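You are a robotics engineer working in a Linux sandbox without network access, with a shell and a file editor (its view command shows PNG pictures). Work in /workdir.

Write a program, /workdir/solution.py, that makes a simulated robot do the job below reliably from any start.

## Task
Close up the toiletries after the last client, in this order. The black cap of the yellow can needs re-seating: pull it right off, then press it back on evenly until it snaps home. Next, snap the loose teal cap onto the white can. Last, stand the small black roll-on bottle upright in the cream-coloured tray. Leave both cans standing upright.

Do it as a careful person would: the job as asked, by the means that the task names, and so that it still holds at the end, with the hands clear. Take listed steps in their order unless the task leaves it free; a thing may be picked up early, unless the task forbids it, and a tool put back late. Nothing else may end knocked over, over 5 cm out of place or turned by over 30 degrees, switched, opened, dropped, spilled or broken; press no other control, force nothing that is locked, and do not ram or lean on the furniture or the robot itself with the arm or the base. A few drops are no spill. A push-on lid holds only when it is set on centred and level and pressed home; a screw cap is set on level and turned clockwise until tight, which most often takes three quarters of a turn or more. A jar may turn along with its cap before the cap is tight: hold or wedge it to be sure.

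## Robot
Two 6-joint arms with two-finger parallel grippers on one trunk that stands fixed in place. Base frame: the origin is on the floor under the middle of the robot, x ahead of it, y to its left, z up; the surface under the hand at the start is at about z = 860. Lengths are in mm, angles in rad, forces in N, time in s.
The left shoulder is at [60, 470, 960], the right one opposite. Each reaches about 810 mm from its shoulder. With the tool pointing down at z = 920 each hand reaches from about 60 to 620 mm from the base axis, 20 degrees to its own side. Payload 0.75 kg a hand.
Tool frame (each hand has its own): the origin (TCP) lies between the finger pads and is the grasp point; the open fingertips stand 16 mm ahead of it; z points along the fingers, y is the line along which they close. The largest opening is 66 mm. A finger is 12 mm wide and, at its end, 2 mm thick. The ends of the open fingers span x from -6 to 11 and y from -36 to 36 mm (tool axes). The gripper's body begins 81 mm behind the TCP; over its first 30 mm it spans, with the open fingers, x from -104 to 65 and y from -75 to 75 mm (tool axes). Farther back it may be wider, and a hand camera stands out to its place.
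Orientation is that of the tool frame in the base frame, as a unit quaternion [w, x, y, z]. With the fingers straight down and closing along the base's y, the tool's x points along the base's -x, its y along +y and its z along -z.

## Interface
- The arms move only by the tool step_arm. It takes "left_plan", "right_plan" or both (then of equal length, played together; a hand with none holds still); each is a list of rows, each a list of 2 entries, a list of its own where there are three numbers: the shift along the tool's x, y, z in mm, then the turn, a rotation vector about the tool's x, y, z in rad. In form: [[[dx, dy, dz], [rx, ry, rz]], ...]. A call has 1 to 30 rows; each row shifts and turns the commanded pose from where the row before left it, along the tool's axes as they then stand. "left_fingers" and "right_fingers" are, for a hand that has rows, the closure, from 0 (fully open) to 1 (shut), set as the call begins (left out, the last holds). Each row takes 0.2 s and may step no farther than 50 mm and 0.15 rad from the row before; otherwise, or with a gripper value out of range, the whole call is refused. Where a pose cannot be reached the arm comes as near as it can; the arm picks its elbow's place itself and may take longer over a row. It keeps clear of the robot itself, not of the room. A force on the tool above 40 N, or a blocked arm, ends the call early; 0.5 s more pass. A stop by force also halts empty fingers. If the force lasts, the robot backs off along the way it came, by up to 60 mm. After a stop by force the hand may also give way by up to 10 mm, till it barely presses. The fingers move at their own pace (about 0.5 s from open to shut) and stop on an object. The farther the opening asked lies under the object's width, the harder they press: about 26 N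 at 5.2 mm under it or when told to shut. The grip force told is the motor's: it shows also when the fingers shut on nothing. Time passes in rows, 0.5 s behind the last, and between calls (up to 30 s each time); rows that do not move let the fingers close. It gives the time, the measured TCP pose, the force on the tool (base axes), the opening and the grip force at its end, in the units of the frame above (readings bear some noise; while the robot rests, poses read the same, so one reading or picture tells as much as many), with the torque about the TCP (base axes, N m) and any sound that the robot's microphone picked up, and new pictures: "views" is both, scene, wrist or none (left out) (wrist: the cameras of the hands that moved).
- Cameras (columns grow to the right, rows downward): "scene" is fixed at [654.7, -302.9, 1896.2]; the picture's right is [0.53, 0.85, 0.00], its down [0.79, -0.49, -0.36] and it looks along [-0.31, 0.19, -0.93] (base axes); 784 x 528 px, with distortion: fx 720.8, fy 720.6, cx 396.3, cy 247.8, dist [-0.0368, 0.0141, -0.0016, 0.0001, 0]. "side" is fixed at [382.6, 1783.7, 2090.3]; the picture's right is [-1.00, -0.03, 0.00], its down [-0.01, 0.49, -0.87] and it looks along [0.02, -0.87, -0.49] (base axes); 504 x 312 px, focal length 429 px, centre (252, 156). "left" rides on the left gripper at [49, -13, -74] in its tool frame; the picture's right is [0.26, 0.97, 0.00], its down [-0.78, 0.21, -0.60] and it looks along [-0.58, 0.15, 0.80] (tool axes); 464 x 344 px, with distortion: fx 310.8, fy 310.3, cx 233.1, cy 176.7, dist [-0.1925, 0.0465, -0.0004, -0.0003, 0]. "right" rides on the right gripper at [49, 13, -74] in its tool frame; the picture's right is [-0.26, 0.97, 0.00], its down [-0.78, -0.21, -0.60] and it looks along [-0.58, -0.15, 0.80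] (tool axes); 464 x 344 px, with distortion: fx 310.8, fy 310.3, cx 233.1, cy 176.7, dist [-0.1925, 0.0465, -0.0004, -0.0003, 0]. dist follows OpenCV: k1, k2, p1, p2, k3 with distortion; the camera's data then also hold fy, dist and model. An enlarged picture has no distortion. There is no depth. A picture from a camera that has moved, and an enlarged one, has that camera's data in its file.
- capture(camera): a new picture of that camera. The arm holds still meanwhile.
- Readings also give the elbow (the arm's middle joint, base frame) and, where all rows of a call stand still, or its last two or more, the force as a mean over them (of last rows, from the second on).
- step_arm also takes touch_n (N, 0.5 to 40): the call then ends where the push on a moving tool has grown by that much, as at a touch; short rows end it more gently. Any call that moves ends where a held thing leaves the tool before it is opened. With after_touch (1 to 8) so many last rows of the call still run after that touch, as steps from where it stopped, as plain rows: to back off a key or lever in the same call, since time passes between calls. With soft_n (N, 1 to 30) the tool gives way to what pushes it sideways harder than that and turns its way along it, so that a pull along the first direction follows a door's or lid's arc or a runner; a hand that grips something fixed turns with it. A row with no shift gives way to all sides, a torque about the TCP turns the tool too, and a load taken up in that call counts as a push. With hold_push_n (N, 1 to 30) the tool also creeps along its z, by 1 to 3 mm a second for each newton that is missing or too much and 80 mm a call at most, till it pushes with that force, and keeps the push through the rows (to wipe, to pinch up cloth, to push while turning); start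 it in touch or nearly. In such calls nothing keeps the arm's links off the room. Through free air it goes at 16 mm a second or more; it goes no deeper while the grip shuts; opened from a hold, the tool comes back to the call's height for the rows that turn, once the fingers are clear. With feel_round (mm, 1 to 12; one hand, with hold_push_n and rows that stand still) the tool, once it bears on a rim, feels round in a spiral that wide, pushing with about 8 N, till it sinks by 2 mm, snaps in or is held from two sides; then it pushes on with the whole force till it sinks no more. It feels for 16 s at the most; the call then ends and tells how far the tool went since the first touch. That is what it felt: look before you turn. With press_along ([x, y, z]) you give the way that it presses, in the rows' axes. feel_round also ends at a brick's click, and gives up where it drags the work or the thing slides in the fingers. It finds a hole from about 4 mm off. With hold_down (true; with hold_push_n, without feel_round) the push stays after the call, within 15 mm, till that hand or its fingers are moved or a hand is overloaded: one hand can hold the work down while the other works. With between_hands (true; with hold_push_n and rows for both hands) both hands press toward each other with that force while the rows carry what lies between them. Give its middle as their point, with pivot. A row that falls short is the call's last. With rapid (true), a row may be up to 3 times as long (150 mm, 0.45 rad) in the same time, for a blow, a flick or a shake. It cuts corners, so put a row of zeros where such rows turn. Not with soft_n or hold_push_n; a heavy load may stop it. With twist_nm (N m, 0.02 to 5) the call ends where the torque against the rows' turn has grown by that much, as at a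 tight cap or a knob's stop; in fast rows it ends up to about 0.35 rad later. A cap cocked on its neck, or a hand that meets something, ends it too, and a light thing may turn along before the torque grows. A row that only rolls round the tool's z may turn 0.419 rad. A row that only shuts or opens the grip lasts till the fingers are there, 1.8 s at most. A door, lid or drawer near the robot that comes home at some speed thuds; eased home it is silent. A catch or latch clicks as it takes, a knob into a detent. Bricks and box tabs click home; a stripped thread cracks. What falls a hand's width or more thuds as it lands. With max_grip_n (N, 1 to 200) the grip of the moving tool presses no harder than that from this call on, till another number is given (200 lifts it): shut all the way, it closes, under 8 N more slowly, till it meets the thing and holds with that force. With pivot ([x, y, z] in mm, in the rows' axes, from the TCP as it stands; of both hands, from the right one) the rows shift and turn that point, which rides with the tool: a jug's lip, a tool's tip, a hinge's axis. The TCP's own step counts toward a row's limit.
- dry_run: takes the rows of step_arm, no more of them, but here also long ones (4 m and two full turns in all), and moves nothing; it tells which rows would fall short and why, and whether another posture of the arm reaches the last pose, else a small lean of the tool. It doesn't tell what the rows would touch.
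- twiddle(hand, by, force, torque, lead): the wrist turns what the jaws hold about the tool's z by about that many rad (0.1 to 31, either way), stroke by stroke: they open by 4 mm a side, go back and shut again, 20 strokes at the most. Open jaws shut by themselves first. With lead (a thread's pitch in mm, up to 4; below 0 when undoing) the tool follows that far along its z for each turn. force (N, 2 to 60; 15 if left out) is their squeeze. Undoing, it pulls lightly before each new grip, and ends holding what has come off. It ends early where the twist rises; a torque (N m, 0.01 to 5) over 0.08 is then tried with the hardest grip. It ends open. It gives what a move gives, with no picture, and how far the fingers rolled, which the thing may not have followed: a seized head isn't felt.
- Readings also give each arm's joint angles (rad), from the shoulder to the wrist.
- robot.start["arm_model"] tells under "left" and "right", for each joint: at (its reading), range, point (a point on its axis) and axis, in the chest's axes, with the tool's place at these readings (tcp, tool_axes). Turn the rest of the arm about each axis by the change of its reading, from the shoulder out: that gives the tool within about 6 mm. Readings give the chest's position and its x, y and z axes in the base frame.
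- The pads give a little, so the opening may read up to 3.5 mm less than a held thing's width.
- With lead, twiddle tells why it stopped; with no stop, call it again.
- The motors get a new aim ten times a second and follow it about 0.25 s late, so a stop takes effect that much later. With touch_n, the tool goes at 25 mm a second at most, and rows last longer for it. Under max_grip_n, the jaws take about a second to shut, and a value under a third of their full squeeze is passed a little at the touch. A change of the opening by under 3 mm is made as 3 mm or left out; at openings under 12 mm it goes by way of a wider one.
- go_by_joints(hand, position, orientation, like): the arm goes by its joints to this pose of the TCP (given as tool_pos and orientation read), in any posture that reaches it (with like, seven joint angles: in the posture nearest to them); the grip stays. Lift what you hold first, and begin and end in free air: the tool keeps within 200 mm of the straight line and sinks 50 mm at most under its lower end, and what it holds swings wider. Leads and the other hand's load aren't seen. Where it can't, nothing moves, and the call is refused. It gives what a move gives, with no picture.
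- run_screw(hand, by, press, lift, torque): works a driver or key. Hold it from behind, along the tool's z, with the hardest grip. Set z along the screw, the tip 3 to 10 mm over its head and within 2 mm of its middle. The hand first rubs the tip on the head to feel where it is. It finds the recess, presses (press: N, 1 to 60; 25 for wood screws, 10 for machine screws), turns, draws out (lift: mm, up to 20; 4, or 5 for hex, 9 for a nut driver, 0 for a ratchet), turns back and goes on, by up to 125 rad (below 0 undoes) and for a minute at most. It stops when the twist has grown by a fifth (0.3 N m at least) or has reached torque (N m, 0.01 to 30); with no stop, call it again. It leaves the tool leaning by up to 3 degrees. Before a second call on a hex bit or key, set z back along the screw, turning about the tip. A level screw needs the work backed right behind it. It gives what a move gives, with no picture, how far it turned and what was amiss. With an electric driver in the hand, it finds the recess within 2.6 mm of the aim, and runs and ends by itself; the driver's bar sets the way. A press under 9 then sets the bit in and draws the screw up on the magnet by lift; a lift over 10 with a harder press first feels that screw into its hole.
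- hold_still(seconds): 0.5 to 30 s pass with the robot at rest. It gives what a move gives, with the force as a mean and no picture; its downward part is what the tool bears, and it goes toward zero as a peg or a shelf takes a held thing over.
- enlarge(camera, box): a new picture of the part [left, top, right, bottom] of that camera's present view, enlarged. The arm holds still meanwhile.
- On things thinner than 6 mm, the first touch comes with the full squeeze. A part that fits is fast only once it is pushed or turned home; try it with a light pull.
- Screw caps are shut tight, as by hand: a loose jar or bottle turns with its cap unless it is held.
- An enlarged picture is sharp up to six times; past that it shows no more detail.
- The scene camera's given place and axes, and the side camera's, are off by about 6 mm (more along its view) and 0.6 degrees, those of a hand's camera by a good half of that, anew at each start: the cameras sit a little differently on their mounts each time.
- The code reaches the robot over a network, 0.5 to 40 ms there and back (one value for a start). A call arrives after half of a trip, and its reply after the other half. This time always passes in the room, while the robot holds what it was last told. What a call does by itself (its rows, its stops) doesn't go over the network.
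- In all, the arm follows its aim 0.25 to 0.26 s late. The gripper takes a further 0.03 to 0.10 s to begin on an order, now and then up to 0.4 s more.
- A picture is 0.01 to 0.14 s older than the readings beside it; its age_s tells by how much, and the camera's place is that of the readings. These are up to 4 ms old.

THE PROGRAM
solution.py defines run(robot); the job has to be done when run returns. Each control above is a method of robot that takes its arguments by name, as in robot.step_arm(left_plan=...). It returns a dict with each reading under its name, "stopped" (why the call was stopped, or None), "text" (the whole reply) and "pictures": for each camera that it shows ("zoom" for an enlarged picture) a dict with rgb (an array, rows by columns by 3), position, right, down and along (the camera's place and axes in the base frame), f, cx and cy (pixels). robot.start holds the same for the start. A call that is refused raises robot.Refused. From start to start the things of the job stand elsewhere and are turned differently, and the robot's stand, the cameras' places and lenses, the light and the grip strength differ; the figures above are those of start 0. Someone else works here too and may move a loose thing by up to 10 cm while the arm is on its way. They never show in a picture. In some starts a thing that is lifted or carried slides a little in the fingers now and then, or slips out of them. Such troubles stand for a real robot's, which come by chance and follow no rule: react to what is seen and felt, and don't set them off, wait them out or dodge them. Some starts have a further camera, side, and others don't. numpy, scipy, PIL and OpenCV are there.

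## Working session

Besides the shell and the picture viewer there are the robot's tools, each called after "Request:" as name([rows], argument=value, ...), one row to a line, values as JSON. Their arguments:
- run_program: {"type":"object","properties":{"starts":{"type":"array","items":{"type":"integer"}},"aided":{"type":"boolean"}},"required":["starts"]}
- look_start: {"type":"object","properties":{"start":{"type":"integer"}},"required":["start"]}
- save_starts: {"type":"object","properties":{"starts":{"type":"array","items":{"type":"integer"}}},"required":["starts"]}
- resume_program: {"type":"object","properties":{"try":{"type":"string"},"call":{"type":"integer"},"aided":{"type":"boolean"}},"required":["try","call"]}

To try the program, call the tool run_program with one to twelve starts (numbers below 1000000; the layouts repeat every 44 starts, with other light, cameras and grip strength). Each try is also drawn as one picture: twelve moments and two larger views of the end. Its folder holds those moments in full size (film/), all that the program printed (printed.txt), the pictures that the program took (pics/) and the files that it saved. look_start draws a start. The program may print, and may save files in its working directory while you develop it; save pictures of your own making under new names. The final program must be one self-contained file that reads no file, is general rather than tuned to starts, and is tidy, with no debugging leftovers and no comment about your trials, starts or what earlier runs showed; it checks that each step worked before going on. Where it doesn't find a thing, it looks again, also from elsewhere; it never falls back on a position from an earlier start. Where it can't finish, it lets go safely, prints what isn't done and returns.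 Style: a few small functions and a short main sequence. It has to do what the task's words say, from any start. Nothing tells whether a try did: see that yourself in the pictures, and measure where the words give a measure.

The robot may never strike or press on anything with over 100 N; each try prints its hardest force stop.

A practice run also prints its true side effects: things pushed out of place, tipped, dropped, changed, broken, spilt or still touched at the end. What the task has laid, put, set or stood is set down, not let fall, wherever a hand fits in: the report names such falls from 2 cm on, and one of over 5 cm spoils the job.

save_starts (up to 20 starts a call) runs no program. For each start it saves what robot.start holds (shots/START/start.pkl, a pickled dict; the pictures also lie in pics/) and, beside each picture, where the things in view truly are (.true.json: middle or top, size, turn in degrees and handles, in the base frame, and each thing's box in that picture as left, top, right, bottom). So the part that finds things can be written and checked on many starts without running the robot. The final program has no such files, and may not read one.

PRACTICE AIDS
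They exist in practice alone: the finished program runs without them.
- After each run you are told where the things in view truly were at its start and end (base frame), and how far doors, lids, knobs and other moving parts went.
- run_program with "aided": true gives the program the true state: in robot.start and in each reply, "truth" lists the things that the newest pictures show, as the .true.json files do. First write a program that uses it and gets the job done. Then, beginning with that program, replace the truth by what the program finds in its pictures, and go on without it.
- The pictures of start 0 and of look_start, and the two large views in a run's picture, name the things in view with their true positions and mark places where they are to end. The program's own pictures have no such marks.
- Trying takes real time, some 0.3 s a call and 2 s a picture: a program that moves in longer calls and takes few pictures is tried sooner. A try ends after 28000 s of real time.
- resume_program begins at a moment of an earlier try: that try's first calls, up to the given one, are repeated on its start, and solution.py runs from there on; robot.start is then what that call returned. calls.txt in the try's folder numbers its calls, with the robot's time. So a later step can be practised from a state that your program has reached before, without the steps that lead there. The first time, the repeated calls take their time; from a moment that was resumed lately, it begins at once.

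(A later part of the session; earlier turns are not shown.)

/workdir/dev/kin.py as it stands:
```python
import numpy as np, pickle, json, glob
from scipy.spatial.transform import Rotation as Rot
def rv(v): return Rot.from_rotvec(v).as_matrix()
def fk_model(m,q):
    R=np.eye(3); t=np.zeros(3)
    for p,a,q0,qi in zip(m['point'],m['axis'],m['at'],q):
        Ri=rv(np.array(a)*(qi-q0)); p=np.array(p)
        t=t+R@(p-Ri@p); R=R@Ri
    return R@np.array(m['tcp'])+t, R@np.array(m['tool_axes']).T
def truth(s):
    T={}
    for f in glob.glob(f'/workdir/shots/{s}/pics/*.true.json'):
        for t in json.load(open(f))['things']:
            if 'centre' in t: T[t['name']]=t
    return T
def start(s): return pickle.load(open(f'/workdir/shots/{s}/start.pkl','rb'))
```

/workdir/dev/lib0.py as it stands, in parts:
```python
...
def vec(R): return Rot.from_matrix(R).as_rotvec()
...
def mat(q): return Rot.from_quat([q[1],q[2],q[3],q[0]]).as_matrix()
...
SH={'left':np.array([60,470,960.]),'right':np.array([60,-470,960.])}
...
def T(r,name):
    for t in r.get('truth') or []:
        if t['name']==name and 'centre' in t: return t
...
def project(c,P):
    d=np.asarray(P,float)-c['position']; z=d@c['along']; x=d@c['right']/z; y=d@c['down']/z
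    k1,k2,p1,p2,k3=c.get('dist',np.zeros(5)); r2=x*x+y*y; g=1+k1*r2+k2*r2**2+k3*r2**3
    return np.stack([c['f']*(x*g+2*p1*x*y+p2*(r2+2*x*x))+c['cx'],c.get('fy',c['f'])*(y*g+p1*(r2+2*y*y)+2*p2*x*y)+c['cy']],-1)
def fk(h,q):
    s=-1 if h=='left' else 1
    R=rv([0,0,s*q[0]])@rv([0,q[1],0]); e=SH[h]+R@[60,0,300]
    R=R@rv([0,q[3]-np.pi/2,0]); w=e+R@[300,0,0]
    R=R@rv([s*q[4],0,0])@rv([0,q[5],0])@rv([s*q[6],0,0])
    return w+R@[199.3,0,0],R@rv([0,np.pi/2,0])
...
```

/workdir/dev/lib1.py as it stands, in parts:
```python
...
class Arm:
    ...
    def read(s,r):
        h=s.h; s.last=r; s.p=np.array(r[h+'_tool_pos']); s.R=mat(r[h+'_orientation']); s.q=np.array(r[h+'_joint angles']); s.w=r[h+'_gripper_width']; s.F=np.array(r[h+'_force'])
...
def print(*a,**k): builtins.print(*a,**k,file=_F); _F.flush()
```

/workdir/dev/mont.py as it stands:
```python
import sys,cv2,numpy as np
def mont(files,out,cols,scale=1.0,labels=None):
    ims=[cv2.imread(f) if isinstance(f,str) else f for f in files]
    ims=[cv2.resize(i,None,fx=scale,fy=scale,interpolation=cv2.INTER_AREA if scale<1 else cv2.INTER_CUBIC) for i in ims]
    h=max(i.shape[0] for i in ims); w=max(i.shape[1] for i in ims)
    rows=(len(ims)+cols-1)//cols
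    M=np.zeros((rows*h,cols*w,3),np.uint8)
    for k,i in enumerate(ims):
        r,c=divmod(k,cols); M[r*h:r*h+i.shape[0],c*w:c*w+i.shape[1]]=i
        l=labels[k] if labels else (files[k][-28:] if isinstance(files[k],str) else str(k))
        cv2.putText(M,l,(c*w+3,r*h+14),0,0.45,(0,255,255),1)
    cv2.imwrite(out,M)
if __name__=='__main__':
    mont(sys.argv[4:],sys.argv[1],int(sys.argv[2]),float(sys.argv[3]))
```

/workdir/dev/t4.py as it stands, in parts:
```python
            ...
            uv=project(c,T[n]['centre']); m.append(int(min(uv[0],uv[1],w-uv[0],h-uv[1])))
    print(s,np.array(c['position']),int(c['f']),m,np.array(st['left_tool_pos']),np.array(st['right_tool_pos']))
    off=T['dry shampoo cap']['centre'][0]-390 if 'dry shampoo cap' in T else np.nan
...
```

View /tmp/m1.png

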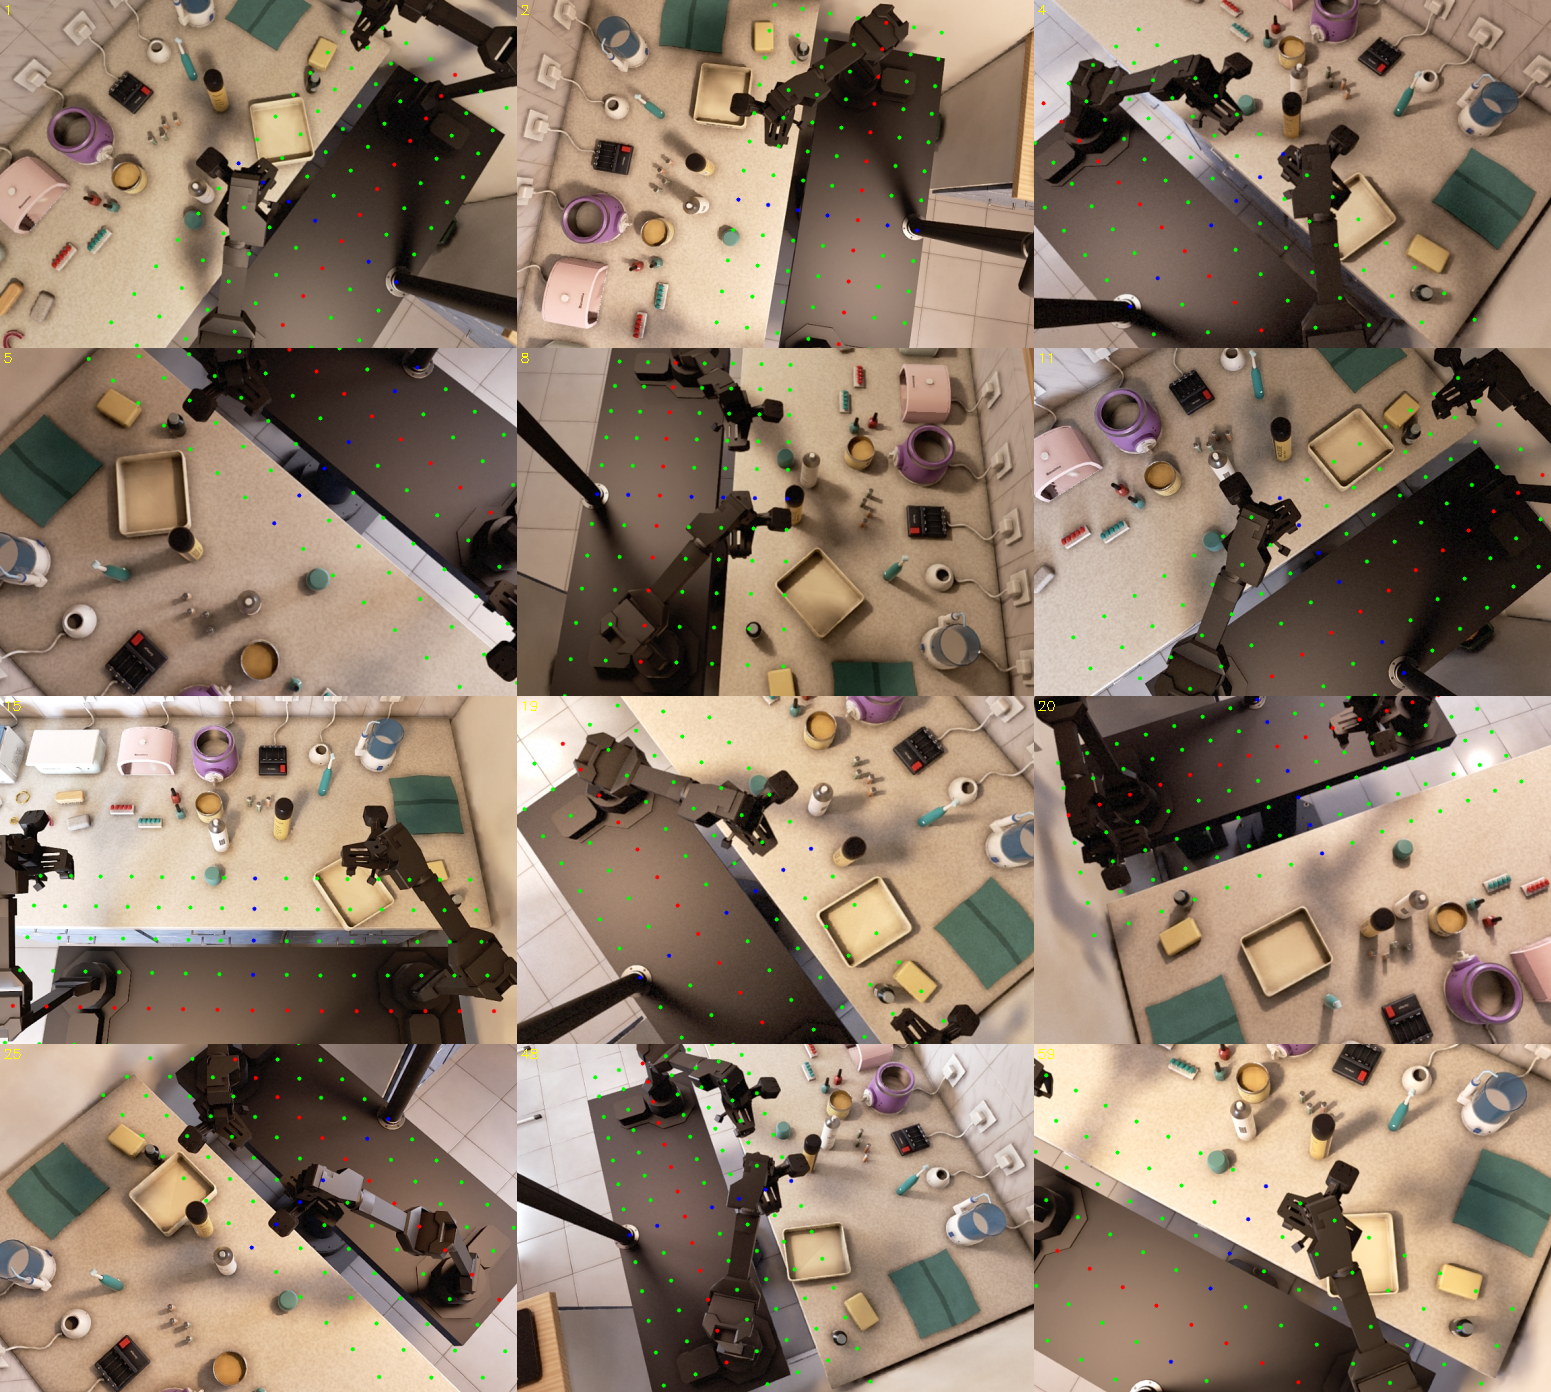

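```bash
cd /workdir/dev; cat > t6.py <<'E'
from kin import *
from lib0 import project
from mont import mont
import cv2
ims=[];L=[]
for n in ('mousse can','dry shampoo can','dry shampoo cap','roll on bottle'):
  for s in range(0,60):
    c=start(s)['pictures']['scene']; T=truth(s)
    if n not in T: ims.append(np.zeros((100,100,3),np.uint8)); L.append(''); continue
    u,v=project(c,T[n]['centre']); ims.append(cv2.getRectSubPix(c['rgb'][:,:,::-1].copy(),(100,100),(float(u),float(v)))); L.append(str(s))
mont(ims,'/tmp/m1.png',20,1.0,L)
E
python3 t6.py
```

```text
(no output)
```

View /tmp/m1.png

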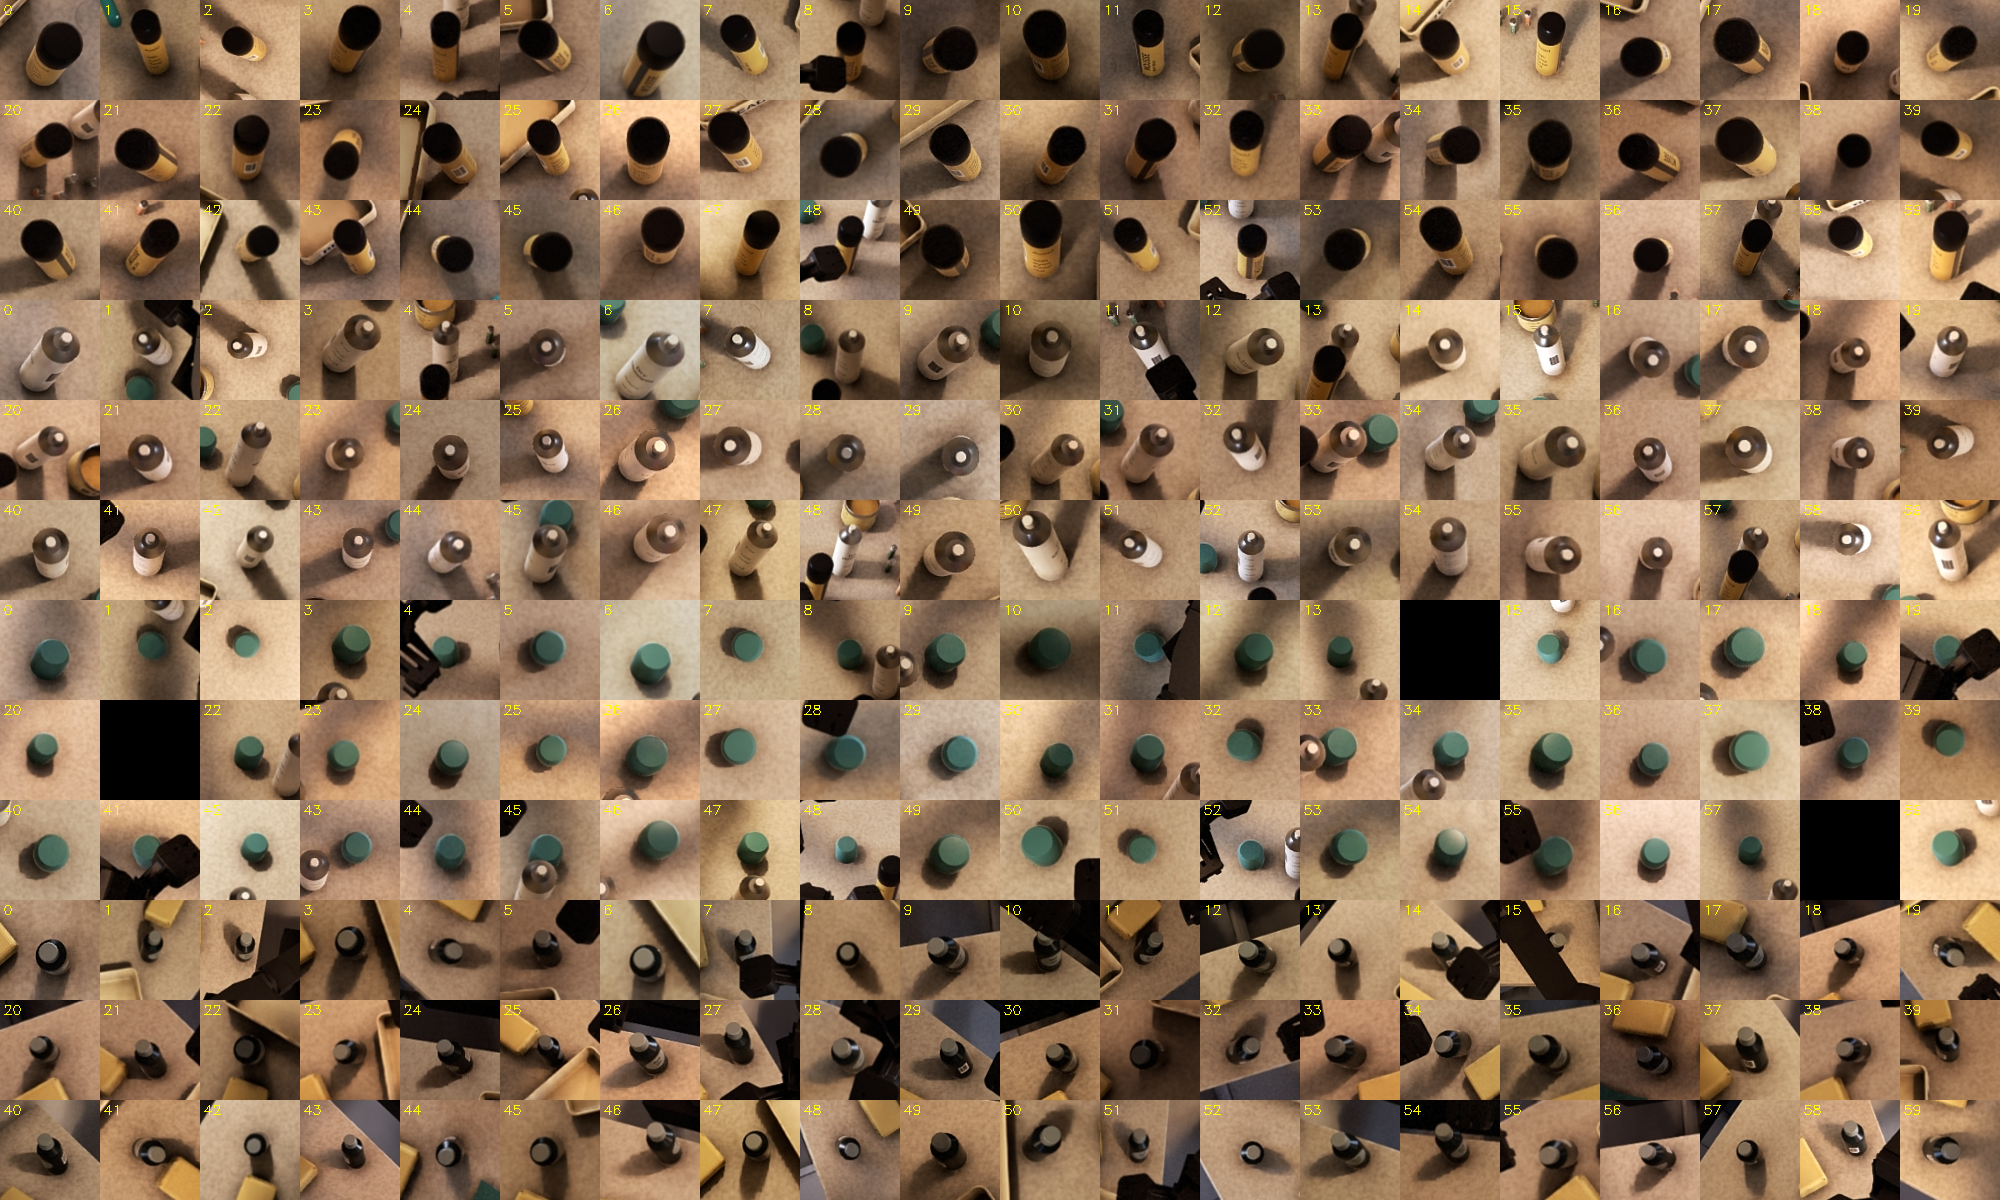

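```bash
mkdir -p /workdir/dev/src; cd /workdir/dev/src; cat > a_geo.py <<'E'
"""Re-seat the yellow can's cap, cap the white can, stand the roll-on bottle in the tray.

Lengths are in mm. Things are found by matching their outlines and colours: roughly in the
scene camera, then closely in the camera of the hand that is about to touch them.
"""
from collections import namedtuple
from functools import cached_property
from itertools import product

import cv2
import numpy as np
from scipy.spatial.transform import Rotation

DEG = np.pi / 180
UP = np.array([0.0, 0.0, 1.0])
COUNTER = 860


# ---------------------------------------------------------------- geometry

def unit(v):
    return v / np.maximum(np.linalg.norm(v, axis=-1, keepdims=True), 1e-9)


def turn(vector):
    return cv2.Rodrigues(np.array(vector, float))[0]


def turn_vector(R):
    return Rotation.from_matrix(R).as_rotvec()


def turn_between(a, b):
    normal = np.cross(a, b)
    return turn(unit(normal) * np.arctan2(np.linalg.norm(normal), a @ b))


def heading(yaw):
    return np.array([np.cos(yaw), np.sin(yaw), 0.0])


def aim(yaw, pitch):
    """Tool axes for fingers that point along yaw and dip by pitch, with the camera underneath."""
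    return turn(UP * yaw) @ turn([0, np.pi / 2 + pitch, 0])

E
cat > b_vis.py <<'E'

# ---------------------------------------------------------------- the things

# A colour is (mean, spread) of log brightness, red-green and yellow-blue, against the room's beige.
BLACK = (-1.6, -0.2, -0.3), (0.5, 0.25, 0.35)
YELLOW = (-0.45, 0.15, 0.5), (0.5, 0.2, 0.3)
WHITE = (-0.2, 0.0, -0.05), (0.5, 0.1, 0.15)
STEEL = (-0.75, 0.05, 0.0), (0.4, 0.12, 0.2)
TEAL = (-0.6, -0.75, -0.3), (0.5, 0.25, 0.25)
GREY = (-0.6, -0.05, -0.05), (0.45, 0.12, 0.2)
CREAM = (0.0, 0.0, 0.1), (0.4, 0.08, 0.12)

# A round thing, from its foot up: radius, height, colour of the band above, whether the ring shows.
Thing = namedtuple('Thing', 'name rings')
DOME = ((25, 149.6, STEEL, True), (13.6, 164.1, None, False), (6.9, 164.1, WHITE, False), (6.9, 180, WHITE, False))


def cap_rings(colour, z=0):
    return (26.3, z, colour, True), (26.3, z + 40.3, colour, False), (21.2, z + 49, colour, False)


YELLOW_CAN = Thing('yellow can', ((25, 0, YELLOW, False), (25, 151, None, False)) + cap_rings(BLACK, 151))
YELLOW_OPEN = Thing('yellow can', ((25, 0, YELLOW, False),) + DOME)
WHITE_CAN = Thing('white can', ((25, 0, WHITE, False), (25, 151, None, False)) + cap_rings(TEAL, 151))
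WHITE_OPEN = Thing('white can', ((25, 0, WHITE, False),) + DOME)
BLACK_CAP = Thing('black cap', cap_rings(BLACK))
TEAL_CAP = Thing('teal cap', cap_rings(TEAL))
ROLL_ON = Thing('roll-on', ((21, 0, None, False), (21, 59.3, BLACK, False), (12.4, 72, GREY, True),
                            (12.4, 88, GREY, False)))
Sight = namedtuple('Sight', 'score foot axis')


def model(thing, foot, axis, eye, gap=2.5):
    """What an eye sees of a round thing: outline points, their tangents, and points by colour."""
    height = (eye - foot) @ axis
    toward = eye - foot - height * axis
    far = max(np.linalg.norm(toward), 1e-6)
    frame = np.array([toward / far, np.cross(axis, toward / far), axis])
    rz = np.array([ring[:2] for ring in thing.rings], float)
    rz = np.vstack([[0, rz[0, 1]], rz, [0, rz[-1, 1]]])
    slope = unit(np.diff(rz, axis=0))

    def ring(r, z, phi):
        return np.stack(np.broadcast_arrays(r * np.cos(phi), r * np.sin(phi), z), -1).reshape(-1, 3)

    def facing(k, phi):
        return slope[k, 1] * (far * np.cos(phi) - rz[k, 0]) - slope[k, 0] * (height - rz[k, 1])

    def in_sight(points):
        ray = unit([far, 0, height] - points)
        probe = points[:, None] + ray[:, None] * np.geomspace(2, 120, 10)[:, None]
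        radius = np.interp(probe[..., 2], rz[1:-1, 1] + 1e-6 * np.arange(len(rz) - 2), rz[1:-1, 0], 0, 0)
        return (np.hypot(probe[..., 0], probe[..., 1]) > radius - 0.3).all(1)

    points, tangents, patches = [], [], []
    for k, (r, z, colour, shows) in enumerate(thing.rings, 1):
        phi = np.linspace(-np.pi, np.pi, int(2 * np.pi * r / gap), endpoint=False)
        below, above = facing(k - 1, phi) > 0, facing(k, phi) > 0
        phi = phi[(below | above) if shows else (below ^ above)]
        points.append(ring(r, z, phi))
        tangents.append(ring(1, 0, phi + np.pi / 2))
        cos = (r + slope[k, 0] * (height - z) / slope[k, 1]) / far if slope[k, 1] > 0.2 else 1
        for side in (np.arccos(cos), -np.arccos(cos)) if abs(cos) < 1 else ():
            band = np.linspace(rz[k], rz[k + 1], max(4, int(np.linalg.norm(rz[k + 1] - rz[k]) / gap)))[1:-1]
            points.append(ring(band[:, 0], band[:, 1], side))
            tangents.append(ring(slope[k, 0], slope[k, 1], np.full(len(band), side)))
        if colour:
            phi = np.linspace(-np.pi, np.pi, 12, endpoint=False)
            band = np.linspace(rz[k], rz[k + 1], 5)[1:-1]
            skin = ring(band[:, :1], band[:, 1:], phi[facing(k, phi) > 0.2 * np.hypot(far, height - z)])
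            patches.append((colour, foot + skin[in_sight(skin)] @ frame))
    points, tangents = np.vstack(points), np.vstack(tangents)
    keep = in_sight(points) & (np.linalg.norm(np.cross(tangents, unit([far, 0, height] - points)), axis=1) > 0.25)
    return foot + points[keep] @ frame, tangents[keep] @ frame, patches


def tray_model(foot, yaw):
    """The same for the tray: both edges of its rim, and its floor."""
    axes = turn(UP * yaw).T
    along = np.linspace(-0.85, 0.85, 9)[:, None]
    points, tangents = [], []
    for half, k, sign in product(((85, 100), (79, 94)), (0, 1), (1, -1)):
        points.append(UP * 45 + sign * half[k] * axes[k] + along * half[1 - k] * axes[1 - k])
        tangents.append(np.tile(axes[1 - k], (len(along), 1)))
    floor = np.array(list(product((-45, 0, 45), (-55, 0, 55), (4,)))) @ axes
    return foot + np.vstack(points), np.vstack(tangents), [(CREAM, foot + floor)]


# ---------------------------------------------------------------- seeing

class View:
    """A picture with its camera; free marks the pixels that the robot does not cover."""
    PAD = 250

    def __init__(self, picture):
        self.picture = picture
        self.eye = np.array(picture['position'], float)
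        self.axes = np.array([picture[k] for k in ('right', 'down', 'along')], float)
        light = np.log(cv2.GaussianBlur(picture['rgb'].astype(np.float32), (0, 0), 0.7) + 25)
        tone = light @ np.float32([[1 / 3, 1.5, 0.75], [1 / 3, -1.5, 0.75], [1 / 3, 0, -1.5]])
        self.tone = tone - np.median(tone[tone[..., 0] >= np.median(tone[..., 0])], axis=0)
        self.free = np.pad(np.ones(np.array(tone.shape[:2]) - 6, np.uint8), 3)
        self.colours = {}

    def project(self, points):
        c = self.picture
        d = (points - self.eye) @ self.axes.T
        xy = d[..., :2] / np.maximum(d[..., 2:], 1)
        k1, k2 = c.get('dist', (0, 0))[:2]
        r2 = np.minimum((xy ** 2).sum(-1, keepdims=True), 2)
        return xy * (1 + k1 * r2 + k2 * r2 ** 2) * [c['f'], c.get('fy', c['f'])] + [c['cx'], c['cy']]

    def outline(self, points, tangents):
        uv = self.project(points)
        return uv, unit(self.project(points + 0.1 * tangents) - uv)[:, ::-1] * [1, -1]

    def hide(self, points):
        cv2.fillConvexPoly(self.free, cv2.convexHull(self.project(points).clip(-3000, 3000).astype(np.int32)), 0)

    def shows(self, uv):
        u, v = np.moveaxis(np.rint(uv).astype(int), -1, 0)
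        return self.free[v.clip(0, len(self.free) - 1), u.clip(0, self.free.shape[1] - 1)] > 0

    def sample(self, uv):
        return cv2.remap(self.tone, uv.astype(np.float32), None, cv2.INTER_LINEAR, borderMode=cv2.BORDER_REPLICATE)

    @cached_property
    def edge_maps(self):
        gx, gy = (cv2.Sobel(self.tone, cv2.CV_32F, dx, 1 - dx) / 8 for dx in (1, 0))
        maps = []
        for c, s in ((np.cos(a), np.sin(a)) for a in np.arange(12, dtype=np.float32) * np.pi / 12):
            step = (np.linalg.norm(gx * c + gy * s, axis=2) - 2 * np.linalg.norm(gy * c - gx * s, axis=2)).clip(0)
            maps.append(np.pad(cv2.GaussianBlur(step / (step + 0.03), (0, 0), 1.3) * self.free, self.PAD))
        return maps

    def colour_map(self, colour):
        if colour not in self.colours:
            misfit = (((self.tone - np.float32(colour[0])) / np.float32(colour[1])) ** 2).sum(2)
            self.colours[colour] = np.pad(np.exp(-misfit / 4) * self.free, self.PAD)
        return self.colours[colour]

    def sweep(self, points, tangents, patches, reach):
        """How well a model's edges and colours agree with the picture, for each shift of it in pixels."""
        def total(maps, uv):
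            corner = np.rint(uv).astype(int) + self.PAD - reach
            side = 2 * reach + 1
            return sum((m[v:v + side, u:u + side] for m, (u, v) in zip(maps, corner)
                        if 0 <= u <= m.shape[1] - side and 0 <= v <= m.shape[0] - side), np.zeros((side, side), 'f'))
        uv, normal = self.outline(points, tangents)
        bins = np.rint(np.arctan2(normal[:, 1], normal[:, 0]) / np.pi * 12).astype(int) % 12
        edges = total([self.edge_maps[k] for k in bins], uv) / len(uv)
        colours = sum(total([self.colour_map(c)] * len(p), self.project(p)) for c, p in patches)
        return edges, colours / max(1, sum(len(p) for _, p in patches))
E
cat > /workdir/dev/t7.py <<'E'
import sys; sys.path.insert(0,'/workdir/dev')
exec(open('/workdir/dev/src/a_geo.py').read()+open('/workdir/dev/src/b_vis.py').read())
from kin import truth,start
import collections
np.set_printoptions(precision=2,suppress=True,linewidth=200)
S=collections.defaultdict(list)
for s in range(60):
    v=View(start(s)['pictures']['scene']); T=truth(s)
    for n,th in (('mousse can',YELLOW_CAN),('dry shampoo can',WHITE_OPEN),('dry shampoo cap',TEAL_CAP),('roll on bottle',ROLL_ON),('sorting tray',None)):
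        if n not in T: continue
        foot=np.r_[T[n]['centre'][:2],860]
        m=model(th,foot,UP,v.eye,4) if th else tray_model(foot,T[n]['yaw']*DEG)
        e,c=v.sweep(*m,20); j,i=np.unravel_index((e*(c+.3)).argmax(),e.shape)
        S[n,'e'].append([e[j,i],c[j,i],np.hypot(i-20,j-20)])
        for k,(col,p) in enumerate(m[2]):
            if len(p): S[n,k].append(np.median(v.sample((v.project(p)+[i-20,j-20])[None])[0],0))
for k in sorted(S,key=str):
    a=np.array(S[k]); print(k,len(a),'med',np.median(a,0),'p8',np.percentile(a,8,axis=0),'p92',np.percentile(a,92,axis=0))
E
time python3 /workdir/dev/t7.py
```

```text
('dry shampoo can', 'e') 60 med [0.51 0.62 5.38] p8 [0.4  0.55 1.41] p92 [ 0.58  0.72 12.24]
('dry shampoo can', 0) 29 med [-0.22  0.02  0.  ] p8 [-0.53 -0.15 -0.31] p92 [0.31 0.09 0.14]
('dry shampoo can', 1) 60 med [-0.64  0.07  0.08] p8 [-0.76  0.04  0.  ] p92 [-0.54  0.12  0.13]
('dry shampoo can', 2) 38 med [-0.48  0.   -0.05] p8 [-0.72 -0.14 -0.25] p92 [0.17 0.05 0.04]
('dry shampoo can', 3) 60 med [ 0.3  -0.12 -0.18] p8 [ 0.13 -0.14 -0.23] p92 [ 0.37 -0.05 -0.1 ]
('dry shampoo cap', 'e') 57 med [0.63 0.71 5.39] p8 [0.52 0.62 2.11] p92 [ 0.69  0.75 11.37]
('dry shampoo cap', 0) 36 med [-1.08 -0.41 -0.21] p8 [-1.27 -0.47 -0.32] p92 [-0.41 -0.11 -0.15]
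('dry shampoo cap', 1) 57 med [-0.53 -0.47 -0.29] p8 [-0.79 -0.56 -0.38] p92 [-0.39 -0.37 -0.22]
('dry shampoo cap', 2) 57 med [-0.4  -0.66 -0.41] p8 [-0.68 -0.72 -0.5 ] p92 [-0.27 -0.57 -0.32]
('mousse can', 'e') 60 med [0.6  0.73 5.  ] p8 [0.53 0.55 1.41] p92 [ 0.67  0.81 11.58]
('mousse can', 0) 29 med [-0.49  0.2   0.58] p8 [-0.84  0.07  0.45] p92 [0.01 0.28 0.78]
('mousse can', 1) 39 med [-1.39  0.08  0.01] p8 [-1.63  0.   -0.14] p92 [-1.11  0.14  0.16]
('mousse can', 2) 60 med [-1.37  0.05 -0.04] p8 [-1.56 -0.02 -0.16] p92 [-1.23  0.1   0.07]
('mousse can', 3) 60 med [-1.63 -0.08 -0.27] p8 [-1.75 -0.18 -0.38] p92 [-1.53  0.09 -0.09]
('roll on bottle', 'e') 60 med [0.49 0.77 5.05] p8 [0.41 0.72 2.  ] p92 [ 0.6   0.85 12.41]
('roll on bottle', 0) 60 med [-1.43 -0.12 -0.19] p8 [-1.61 -0.18 -0.31] p92 [-1.23 -0.04 -0.06]
('roll on bottle', 1) 50 med [-0.52 -0.11 -0.14] p8 [-0.87 -0.17 -0.29] p92 [-0.29 -0.05 -0.06]
('roll on bottle', 2) 60 med [-0.31 -0.08 -0.1 ] p8 [-0.73 -0.12 -0.2 ] p92 [-0.21 -0.04 -0.  ]
('sorting tray', 'e') 59 med [0.64 0.67 6.  ] p8 [0.46 0.29 2.83] p92 [ 0.7   0.87 13.61]
('sorting tray', 0) 59 med [0.04 0.02 0.22] p8 [-0.13 -0.03  0.11] p92 [0.16 0.1  0.33]
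real	0m35.413s
user	0m33.818s
sys	0m0.623s
```

```bash
cd /workdir/dev/src; python3 - <<'E'
s=open('b_vis.py').read()
a=s.index('BLACK = ('); b=s.index('# A round thing')
s=s[:a]+'''BLACK = (-1.5, -0.03, -0.15), (0.4, 0.2, 0.25)
YELLOW = (-0.45, 0.18, 0.6), (0.5, 0.15, 0.25)
WHITE = (-0.1, -0.03, -0.1), (0.5, 0.15, 0.22)
STEEL = (-0.64, 0.07, 0.07), (0.25, 0.1, 0.15)
TEAL = (-0.6, -0.55, -0.32), (0.5, 0.2, 0.2)
GREY = (-0.45, -0.09, -0.13), (0.35, 0.1, 0.15)
CREAM = (0.02, 0.03, 0.22), (0.3, 0.1, 0.15)

'''+s[b:]
s+='''

def best_shift(view, shape, reach, ways):
    """The move along two ways that lays a model best on the picture, and how well it then agrees."""
    edges, colours = view.sweep(*shape, reach)
    score = edges * (colours + 0.2)
    row, column = np.unravel_index(score.argmax(), score.shape)
    middle = shape[0].mean(0)
    pixels = view.project(middle + ways) - view.project(middle)
    return score[row, column], np.linalg.lstsq(pixels.T, [column - reach, row - reach], rcond=None)[0] @ ways


def scan(view, thing):
    """Search the whole counter for a thing."""
    def attempt(foot, yaw, span):
        shape = tray_model(foot, yaw) if thing is TRAY else model(thing, foot, UP, view.eye, 4)
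        reach = min(int(span * view.picture['f'] / np.linalg.norm(foot - view.eye)) + 2, 100)
        score, move = best_shift(view, shape, reach, np.eye(3)[:2])
        return score, foot + move, yaw
    cells = [np.array([x, y, COUNTER], float) for x in range(260, 780, 100) for y in range(-650, 500, 100)]
    yaws = np.arange(0, 180, 5) * DEG if thing is TRAY else [0]
    rough = sorted((attempt(c, yaw, 70) for c in cells if view.shows(view.project(c)) for yaw in yaws), key=lambda t: -t[0])
    return sorted((attempt(foot, yaw, 8) for _, foot, yaw in rough[:20]), key=lambda t: -t[0])
'''
s=s.replace("Sight = namedtuple","TRAY = Thing('tray', ())\nSight = namedtuple")
open('b_vis.py','w').write(s)
E
cat > /workdir/dev/t8.py <<'E'
import sys,time; sys.path.insert(0,'/workdir/dev')
exec(open('/workdir/dev/src/a_geo.py').read()+open('/workdir/dev/src/b_vis.py').read())
from kin import truth,start
np.set_printoptions(precision=0,suppress=True,linewidth=200)
cv2.setNumThreads(1)
for s in range(int(sys.argv[1]),60,2):
    v=View(start(s)['pictures']['scene']); T=truth(s); o=f'{s:2d}'; t0=time.time()
    for n,th in (('mousse can',YELLOW_CAN),('dry shampoo can',WHITE_OPEN),('dry shampoo cap',TEAL_CAP),('roll on bottle',ROLL_ON),('sorting tray',TRAY)):
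        c=scan(v,th); foot=np.r_[T[n]['centre'][:2],860] if n in T else np.zeros(3)
        good=[x for x in c if np.linalg.norm(x[1]-foot)<30]; bad=[x for x in c if np.linalg.norm(x[1]-foot)>=30]
        g=good[0][0] if good else 0; b=bad[0][0] if bad else 0
        o+=f' | {g:.2f} {b:.2f}'+(f' !{bad[0][1][:2]}' if b>0.8*g else '')
    print(o,f'{time.time()-t0:.1f}s',flush=True)
E
cd /workdir/dev; export OMP_NUM_THREADS=1 OPENBLAS_NUM_THREADS=1; (python3 t8.py 0 >/tmp/a0 & python3 t8.py 1 > /tmp/a1; wait); sort -n /tmp/a0 /tmp/a1
```

```text
 0 | 0.69 0.20 | 0.45 0.21 | 0.66 0.18 | 0.62 0.23 | 0.74 0.57 5.3s
 1 | 0.61 0.32 | 0.48 0.32 | 0.67 0.19 | 0.53 0.24 | 0.59 0.00 5.5s
 2 | 0.60 0.32 | 0.44 0.34 | 0.62 0.19 | 0.47 0.28 | 0.56 0.00 5.2s
 3 | 0.46 0.15 | 0.40 0.23 | 0.66 0.23 | 0.55 0.18 | 0.73 0.00 3.7s
 4 | 0.63 0.24 | 0.37 0.30 | 0.39 0.25 | 0.61 0.21 | 0.29 0.29 ![ 345. -461.] 5.4s
 5 | 0.53 0.18 | 0.50 0.27 | 0.65 0.23 | 0.44 0.23 | 0.45 0.00 4.4s
 6 | 0.49 0.22 | 0.44 0.24 | 0.62 0.12 | 0.57 0.19 | 0.70 0.53 5.1s
 7 | 0.55 0.24 | 0.45 0.25 | 0.67 0.22 | 0.40 0.22 | 0.64 0.00 4.2s
 8 | 0.39 0.27 | 0.45 0.27 | 0.56 0.27 | 0.66 0.28 | 0.68 0.46 5.2s
 9 | 0.60 0.18 | 0.41 0.24 | 0.61 0.18 | 0.40 0.19 | 0.61 0.52 ![ 399. -283.] 4.5s
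10 | 0.62 0.15 | 0.60 0.35 | 0.59 0.28 | 0.28 0.23 | 0.61 0.00 5.1s
11 | 0.62 0.27 | 0.42 0.29 | 0.47 0.22 | 0.45 0.20 | 0.60 0.00 4.1s
12 | 0.62 0.24 | 0.45 0.26 | 0.59 0.26 | 0.50 0.22 | 0.57 0.31 4.6s
13 | 0.52 0.24 | 0.31 0.24 | 0.59 0.20 | 0.48 0.20 | 0.78 0.53 3.5s
14 | 0.52 0.21 | 0.57 0.22 | 0.00 0.64 ![441. 126.] | 0.34 0.24 | 0.64 0.54 ![ 436. -317.] 4.9s
15 | 0.55 0.23 | 0.46 0.26 | 0.59 0.17 | 0.14 0.19 ![527. 120.] | 0.46 0.35 4.0s
16 | 0.67 0.34 | 0.53 0.25 | 0.65 0.22 | 0.47 0.22 | 0.29 0.35 ![ 363. -263.] 4.4s
17 | 0.57 0.20 | 0.57 0.30 | 0.64 0.19 | 0.31 0.21 | 0.72 0.55 5.3s
18 | 0.65 0.17 | 0.55 0.26 | 0.59 0.22 | 0.50 0.22 | 0.83 0.69 ![ 626. -278.] 3.5s
19 | 0.61 0.25 | 0.52 0.29 | 0.41 0.21 | 0.45 0.23 | 0.78 0.00 5.3s
20 | 0.62 0.20 | 0.42 0.23 | 0.59 0.27 | 0.44 0.22 | 0.00 0.79 ![ 636. -201.] 3.6s
21 | 0.61 0.19 | 0.55 0.26 | 0.00 0.68 ![446. 139.] | 0.49 0.22 | 0.75 0.60 4.9s
22 | 0.58 0.23 | 0.42 0.23 | 0.58 0.17 | 0.51 0.22 | 0.75 0.47 3.9s
23 | 0.57 0.30 | 0.49 0.26 | 0.59 0.22 | 0.41 0.23 | 0.69 0.54 5.7s
24 | 0.62 0.17 | 0.57 0.21 | 0.49 0.30 | 0.45 0.22 | 0.64 0.49 4.6s
25 | 0.58 0.24 | 0.58 0.30 | 0.73 0.27 | 0.43 0.24 | 0.53 0.00 5.2s
26 | 0.59 0.19 | 0.40 0.25 | 0.66 0.25 | 0.44 0.23 | 0.71 0.53 4.0s
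27 | 0.58 0.29 | 0.51 0.27 | 0.69 0.20 | 0.54 0.23 | 0.51 0.40 4.7s
28 | 0.67 0.32 | 0.50 0.24 | 0.53 0.24 | 0.41 0.23 | 0.61 0.45 5.0s
29 | 0.62 0.17 | 0.46 0.24 | 0.65 0.19 | 0.51 0.20 | 0.50 0.34 4.8s
30 | 0.41 0.23 | 0.34 0.23 | 0.54 0.23 | 0.46 0.18 | 0.54 0.35 5.4s
31 | 0.62 0.18 | 0.45 0.23 | 0.65 0.22 | 0.38 0.21 | 0.77 0.50 3.6s
32 | 0.58 0.29 | 0.52 0.30 | 0.62 0.22 | 0.45 0.23 | 0.75 0.00 3.9s
33 | 0.51 0.17 | 0.30 0.24 | 0.48 0.26 | 0.46 0.18 | 0.67 0.48 3.8s
34 | 0.52 0.23 | 0.45 0.24 | 0.67 0.18 | 0.43 0.20 | 0.74 0.00 5.1s
35 | 0.65 0.18 | 0.42 0.17 | 0.55 0.22 | 0.49 0.20 | 0.64 0.00 4.0s
36 | 0.53 0.15 | 0.59 0.24 | 0.64 0.32 | 0.31 0.24 | 0.70 0.58 ![ 422. -251.] 4.5s
37 | 0.58 0.14 | 0.50 0.20 | 0.66 0.25 | 0.54 0.21 | 0.70 0.36 5.1s
38 | 0.61 0.28 | 0.51 0.26 | 0.63 0.24 | 0.47 0.22 | 0.71 0.00 5.6s
39 | 0.54 0.31 | 0.49 0.27 | 0.62 0.30 | 0.45 0.26 | 0.75 0.51 4.6s
40 | 0.59 0.18 | 0.55 0.26 | 0.63 0.24 | 0.50 0.22 | 0.59 0.41 4.8s
41 | 0.64 0.26 | 0.51 0.26 | 0.37 0.21 | 0.55 0.26 | 0.77 0.00 5.2s
42 | 0.57 0.35 | 0.45 0.24 | 0.55 0.20 | 0.66 0.30 | 0.30 0.36 ![ 396. -175.] 3.6s
43 | 0.59 0.20 | 0.56 0.37 | 0.71 0.29 | 0.46 0.24 | 0.51 0.00 5.0s
44 | 0.68 0.23 | 0.52 0.23 | 0.59 0.25 | 0.49 0.23 | 0.74 0.00 3.1s
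45 | 0.60 0.21 | 0.41 0.22 | 0.43 0.22 | 0.54 0.20 | 0.70 0.61 ![ 369. -171.] 4.7s
46 | 0.60 0.17 | 0.44 0.33 | 0.58 0.24 | 0.43 0.20 | 0.71 0.00 3.3s
47 | 0.53 0.17 | 0.36 0.22 | 0.60 0.20 | 0.59 0.19 | 0.57 0.45 3.5s
48 | 0.41 0.29 | 0.35 0.27 | 0.66 0.26 | 0.58 0.23 | 0.60 0.00 4.4s
49 | 0.58 0.17 | 0.56 0.23 | 0.60 0.23 | 0.52 0.20 | 0.59 0.42 4.1s
50 | 0.64 0.32 | 0.49 0.31 | 0.63 0.18 | 0.62 0.20 | 0.67 0.44 3.9s
51 | 0.53 0.28 | 0.46 0.30 | 0.67 0.23 | 0.45 0.21 | 0.55 0.49 ![ 464. -254.] 3.9s
52 | 0.52 0.30 | 0.51 0.31 | 0.62 0.21 | 0.56 0.23 | 0.51 0.38 3.7s
53 | 0.66 0.23 | 0.52 0.25 | 0.65 0.18 | 0.43 0.16 | 0.69 0.00 3.5s
54 | 0.53 0.15 | 0.51 0.27 | 0.43 0.20 | 0.44 0.20 | 0.43 0.26 3.2s
55 | 0.64 0.26 | 0.56 0.25 | 0.53 0.25 | 0.45 0.24 | 0.63 0.00 4.8s
56 | 0.57 0.18 | 0.51 0.26 | 0.59 0.25 | 0.48 0.20 | 0.53 0.36 3.6s
57 | 0.59 0.22 | 0.36 0.22 | 0.64 0.23 | 0.51 0.19 | 0.80 0.55 4.8s
58 | 0.55 0.36 | 0.46 0.26 | 0.00 0.66 ![430. 111.] | 0.45 0.24 | 0.57 0.00 3.0s
59 | 0.59 0.32 | 0.45 0.41 ![205. 373.] | 0.60 0.19 | 0.52 0.21 | 0.27 0.27 ![ 413. -462.] 3.4s
```

```bash
cd /workdir/dev; python3 - <<'E'
from kin import *
from lib0 import *
st=start(0); print(st.keys())
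for h in SH:
    m=st['arm_model'][h]; print(h,{k:np.array(v).round(2).tolist() for k,v in m.items()})
E=[]
for s in range(60):
    st=start(s)
    for h in SH:
        p,R=fk(h,st[h+'_joint angles']); E.append(np.r_[p-st[h+'_tool_pos'],vec(R@mat(st[h+'_orientation']).T)/D,st['chest position']])
E=np.array(E); print(E.min(0),E.max(0))
print({k:(v if k!='rgb' else v.shape) for k,v in st['pictures']['left'].items()})
E
grep -rh "short by" /workdir/runs/*/*.txt | cut -c1-400 | head -5; head -12 /workdir/runs/010_start8/calls.txt | cut -c1-200; cat /workdir/runs/010_start8/printed.txt
```

```text
dict_keys(['stopped', 'text', 'clock', 'left_tool_pos', 'left_orientation', 'left_force', 'left_ft_torque', 'left_gripper_width', 'left_gripper_force', 'left_joint angles', 'left_elbow', 'right_tool_pos', 'right_orientation', 'right_force', 'right_ft_torque', 'right_gripper_width', 'right_gripper_force', 'right_joint angles', 'right_elbow', 'chest position', 'chest axes', 'pictures', 'arm_model'])
1 2.8 s go_by_joints
2 4.7 s go_by_joints
3 5.6 s step_arm
4 5.6 s capture
5 7.2 s step_arm
6 7.2 s capture
7 8.6 s step_arm
8 9.3 s step_arm
9 9.3 s capture
10 10.4 s step_arm
11 11.1 s step_arm
12 11.9 s step_armTraceback (most recent call last):
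  File "<stdin>", line 5, in <module>
numpy._core._exceptions._UFuncOutputCastingError: Cannot cast ufunc 'multiply' output from dtype('float64') to dtype('bool') with casting rule 'same_kind'
```

```bash
cd /workdir/dev; python3 - <<'E'
from kin import *
from lib0 import *
st=start(0)
for h in SH:
    m=st['arm_model'][h]; print(h,m)
E=[]
for s in range(60):
    st=start(s)
    for h in SH:
        p,R=fk(h,st[h+'_joint angles']); E.append(np.r_[p-st[h+'_tool_pos'],vec(R@mat(st[h+'_orientation']).T)/D,st['chest position']])
E=np.array(E); print(E.min(0),E.max(0))
print({k:(v if k!='rgb' else v.shape) for k,v in st['pictures']['left'].items()})
E
grep -rh "short by" /workdir/runs/*/*.txt | cut -c1-500 | head -5; cat /workdir/runs/010_start8/printed.txt
```

```text
left {'at': [1.04685, 0.31294, 0.0, 0.85015, -0.00052, 1.99107, 1.04615], 'range': [[-3.05433, 3.05433], [-1.81514, 1.22173], [0.0, 0.0], [0.03491, 3.10669], [-3.05433, 3.05433], [-1.8326, 2.19911], [-3.05433, 3.05433]], 'point': [[60.0, 470.0, -48.0], [60.0, 470.0, 0.0], [60.0, 470.0, 0.0], [134.6, 341.0, 267.1], [226.4, 182.0, 346.4], [272.3, 102.5, 386.0], [271.7, 103.7, 281.3]], 'axis': [[0.0, 0.0, -1.0], [0.8659, 0.5003, 0.0], [0.0, 0.0, 0.0], [0.8659, 0.5003, 0.0], [-0.4593, 0.7949, -0.3964], [0.8658, 0.5005, 0.0005], [0.006, -0.0113, 0.9999]], 'slides': [False, False, False, False, False, False, False], 'tcp': [271.2, 104.7, 186.3], 'tool_axes': [[-1.0, -0.0003, 0.0052], [-0.0002, 0.9999, 0.0113], [-0.0052, 0.0113, -0.9999]]}
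right {'at': [0.00105, -0.38903, 0.0, 2.0354, -0.00192, 1.50186, -0.00436], 'range': [[-3.05433, 3.05433], [-1.81514, 1.22173], [0.0, 0.0], [0.03491, 3.10669], [-3.05433, 3.05433], [-1.8326, 2.19911], [-3.05433, 3.05433]], 'point': [[60.0, -470.0, -48.1], [60.0, -470.0, 0.0], [60.0, -470.0, 0.0], [1.3, -470.1, 300.2], [200.7, -469.9, 285.1], [300.5, -469.7, 277.5], [299.8, -469.9, 172.8]], 'axis': [[0.0, 0.0, 1.0], [-0.001, 1.0, 0.0], [0.0, 0.0, 0.0], [-0.001, 1.0, 0.0], [0.9972, 0.001, -0.0754], [-0.0012, 1.0, -0.0019], [-0.0065, -0.0019, -1.0]], 'slides': [False, False, False, False, False, False, False], 'tcp': [299.2, -470.1, 77.8], 'tool_axes': [[-1.0, -0.0048, 0.0057], [-0.0048, 1.0, -0.0019], [-0.0057, -0.0019, -1.0]]}
[ -0.52  -0.9   -0.23  -0.13  -0.13  -0.17  -0.2   -0.3  959.8 ] [  0.78   0.93   1.03   0.16   0.31   0.18   0.2    0.3  960.2 ]
{'position': array([ 253.6,  456.9, 1232.5]), 'right': array([-0.26,  0.97,  0.  ]), 'down': array([0.78, 0.21, 0.59]), 'along': array([ 0.57,  0.15, -0.81]), 'f': 310.8, 'cx': 233.1, 'cy': 176.7, 'fy': 310.3, 'dist': array([-0.19,  0.05, -0.  , -0.  ,  0.  ]), 'model': 'radial', 'age_s': 0.02, 'rgb': (344, 464, 3)}
```

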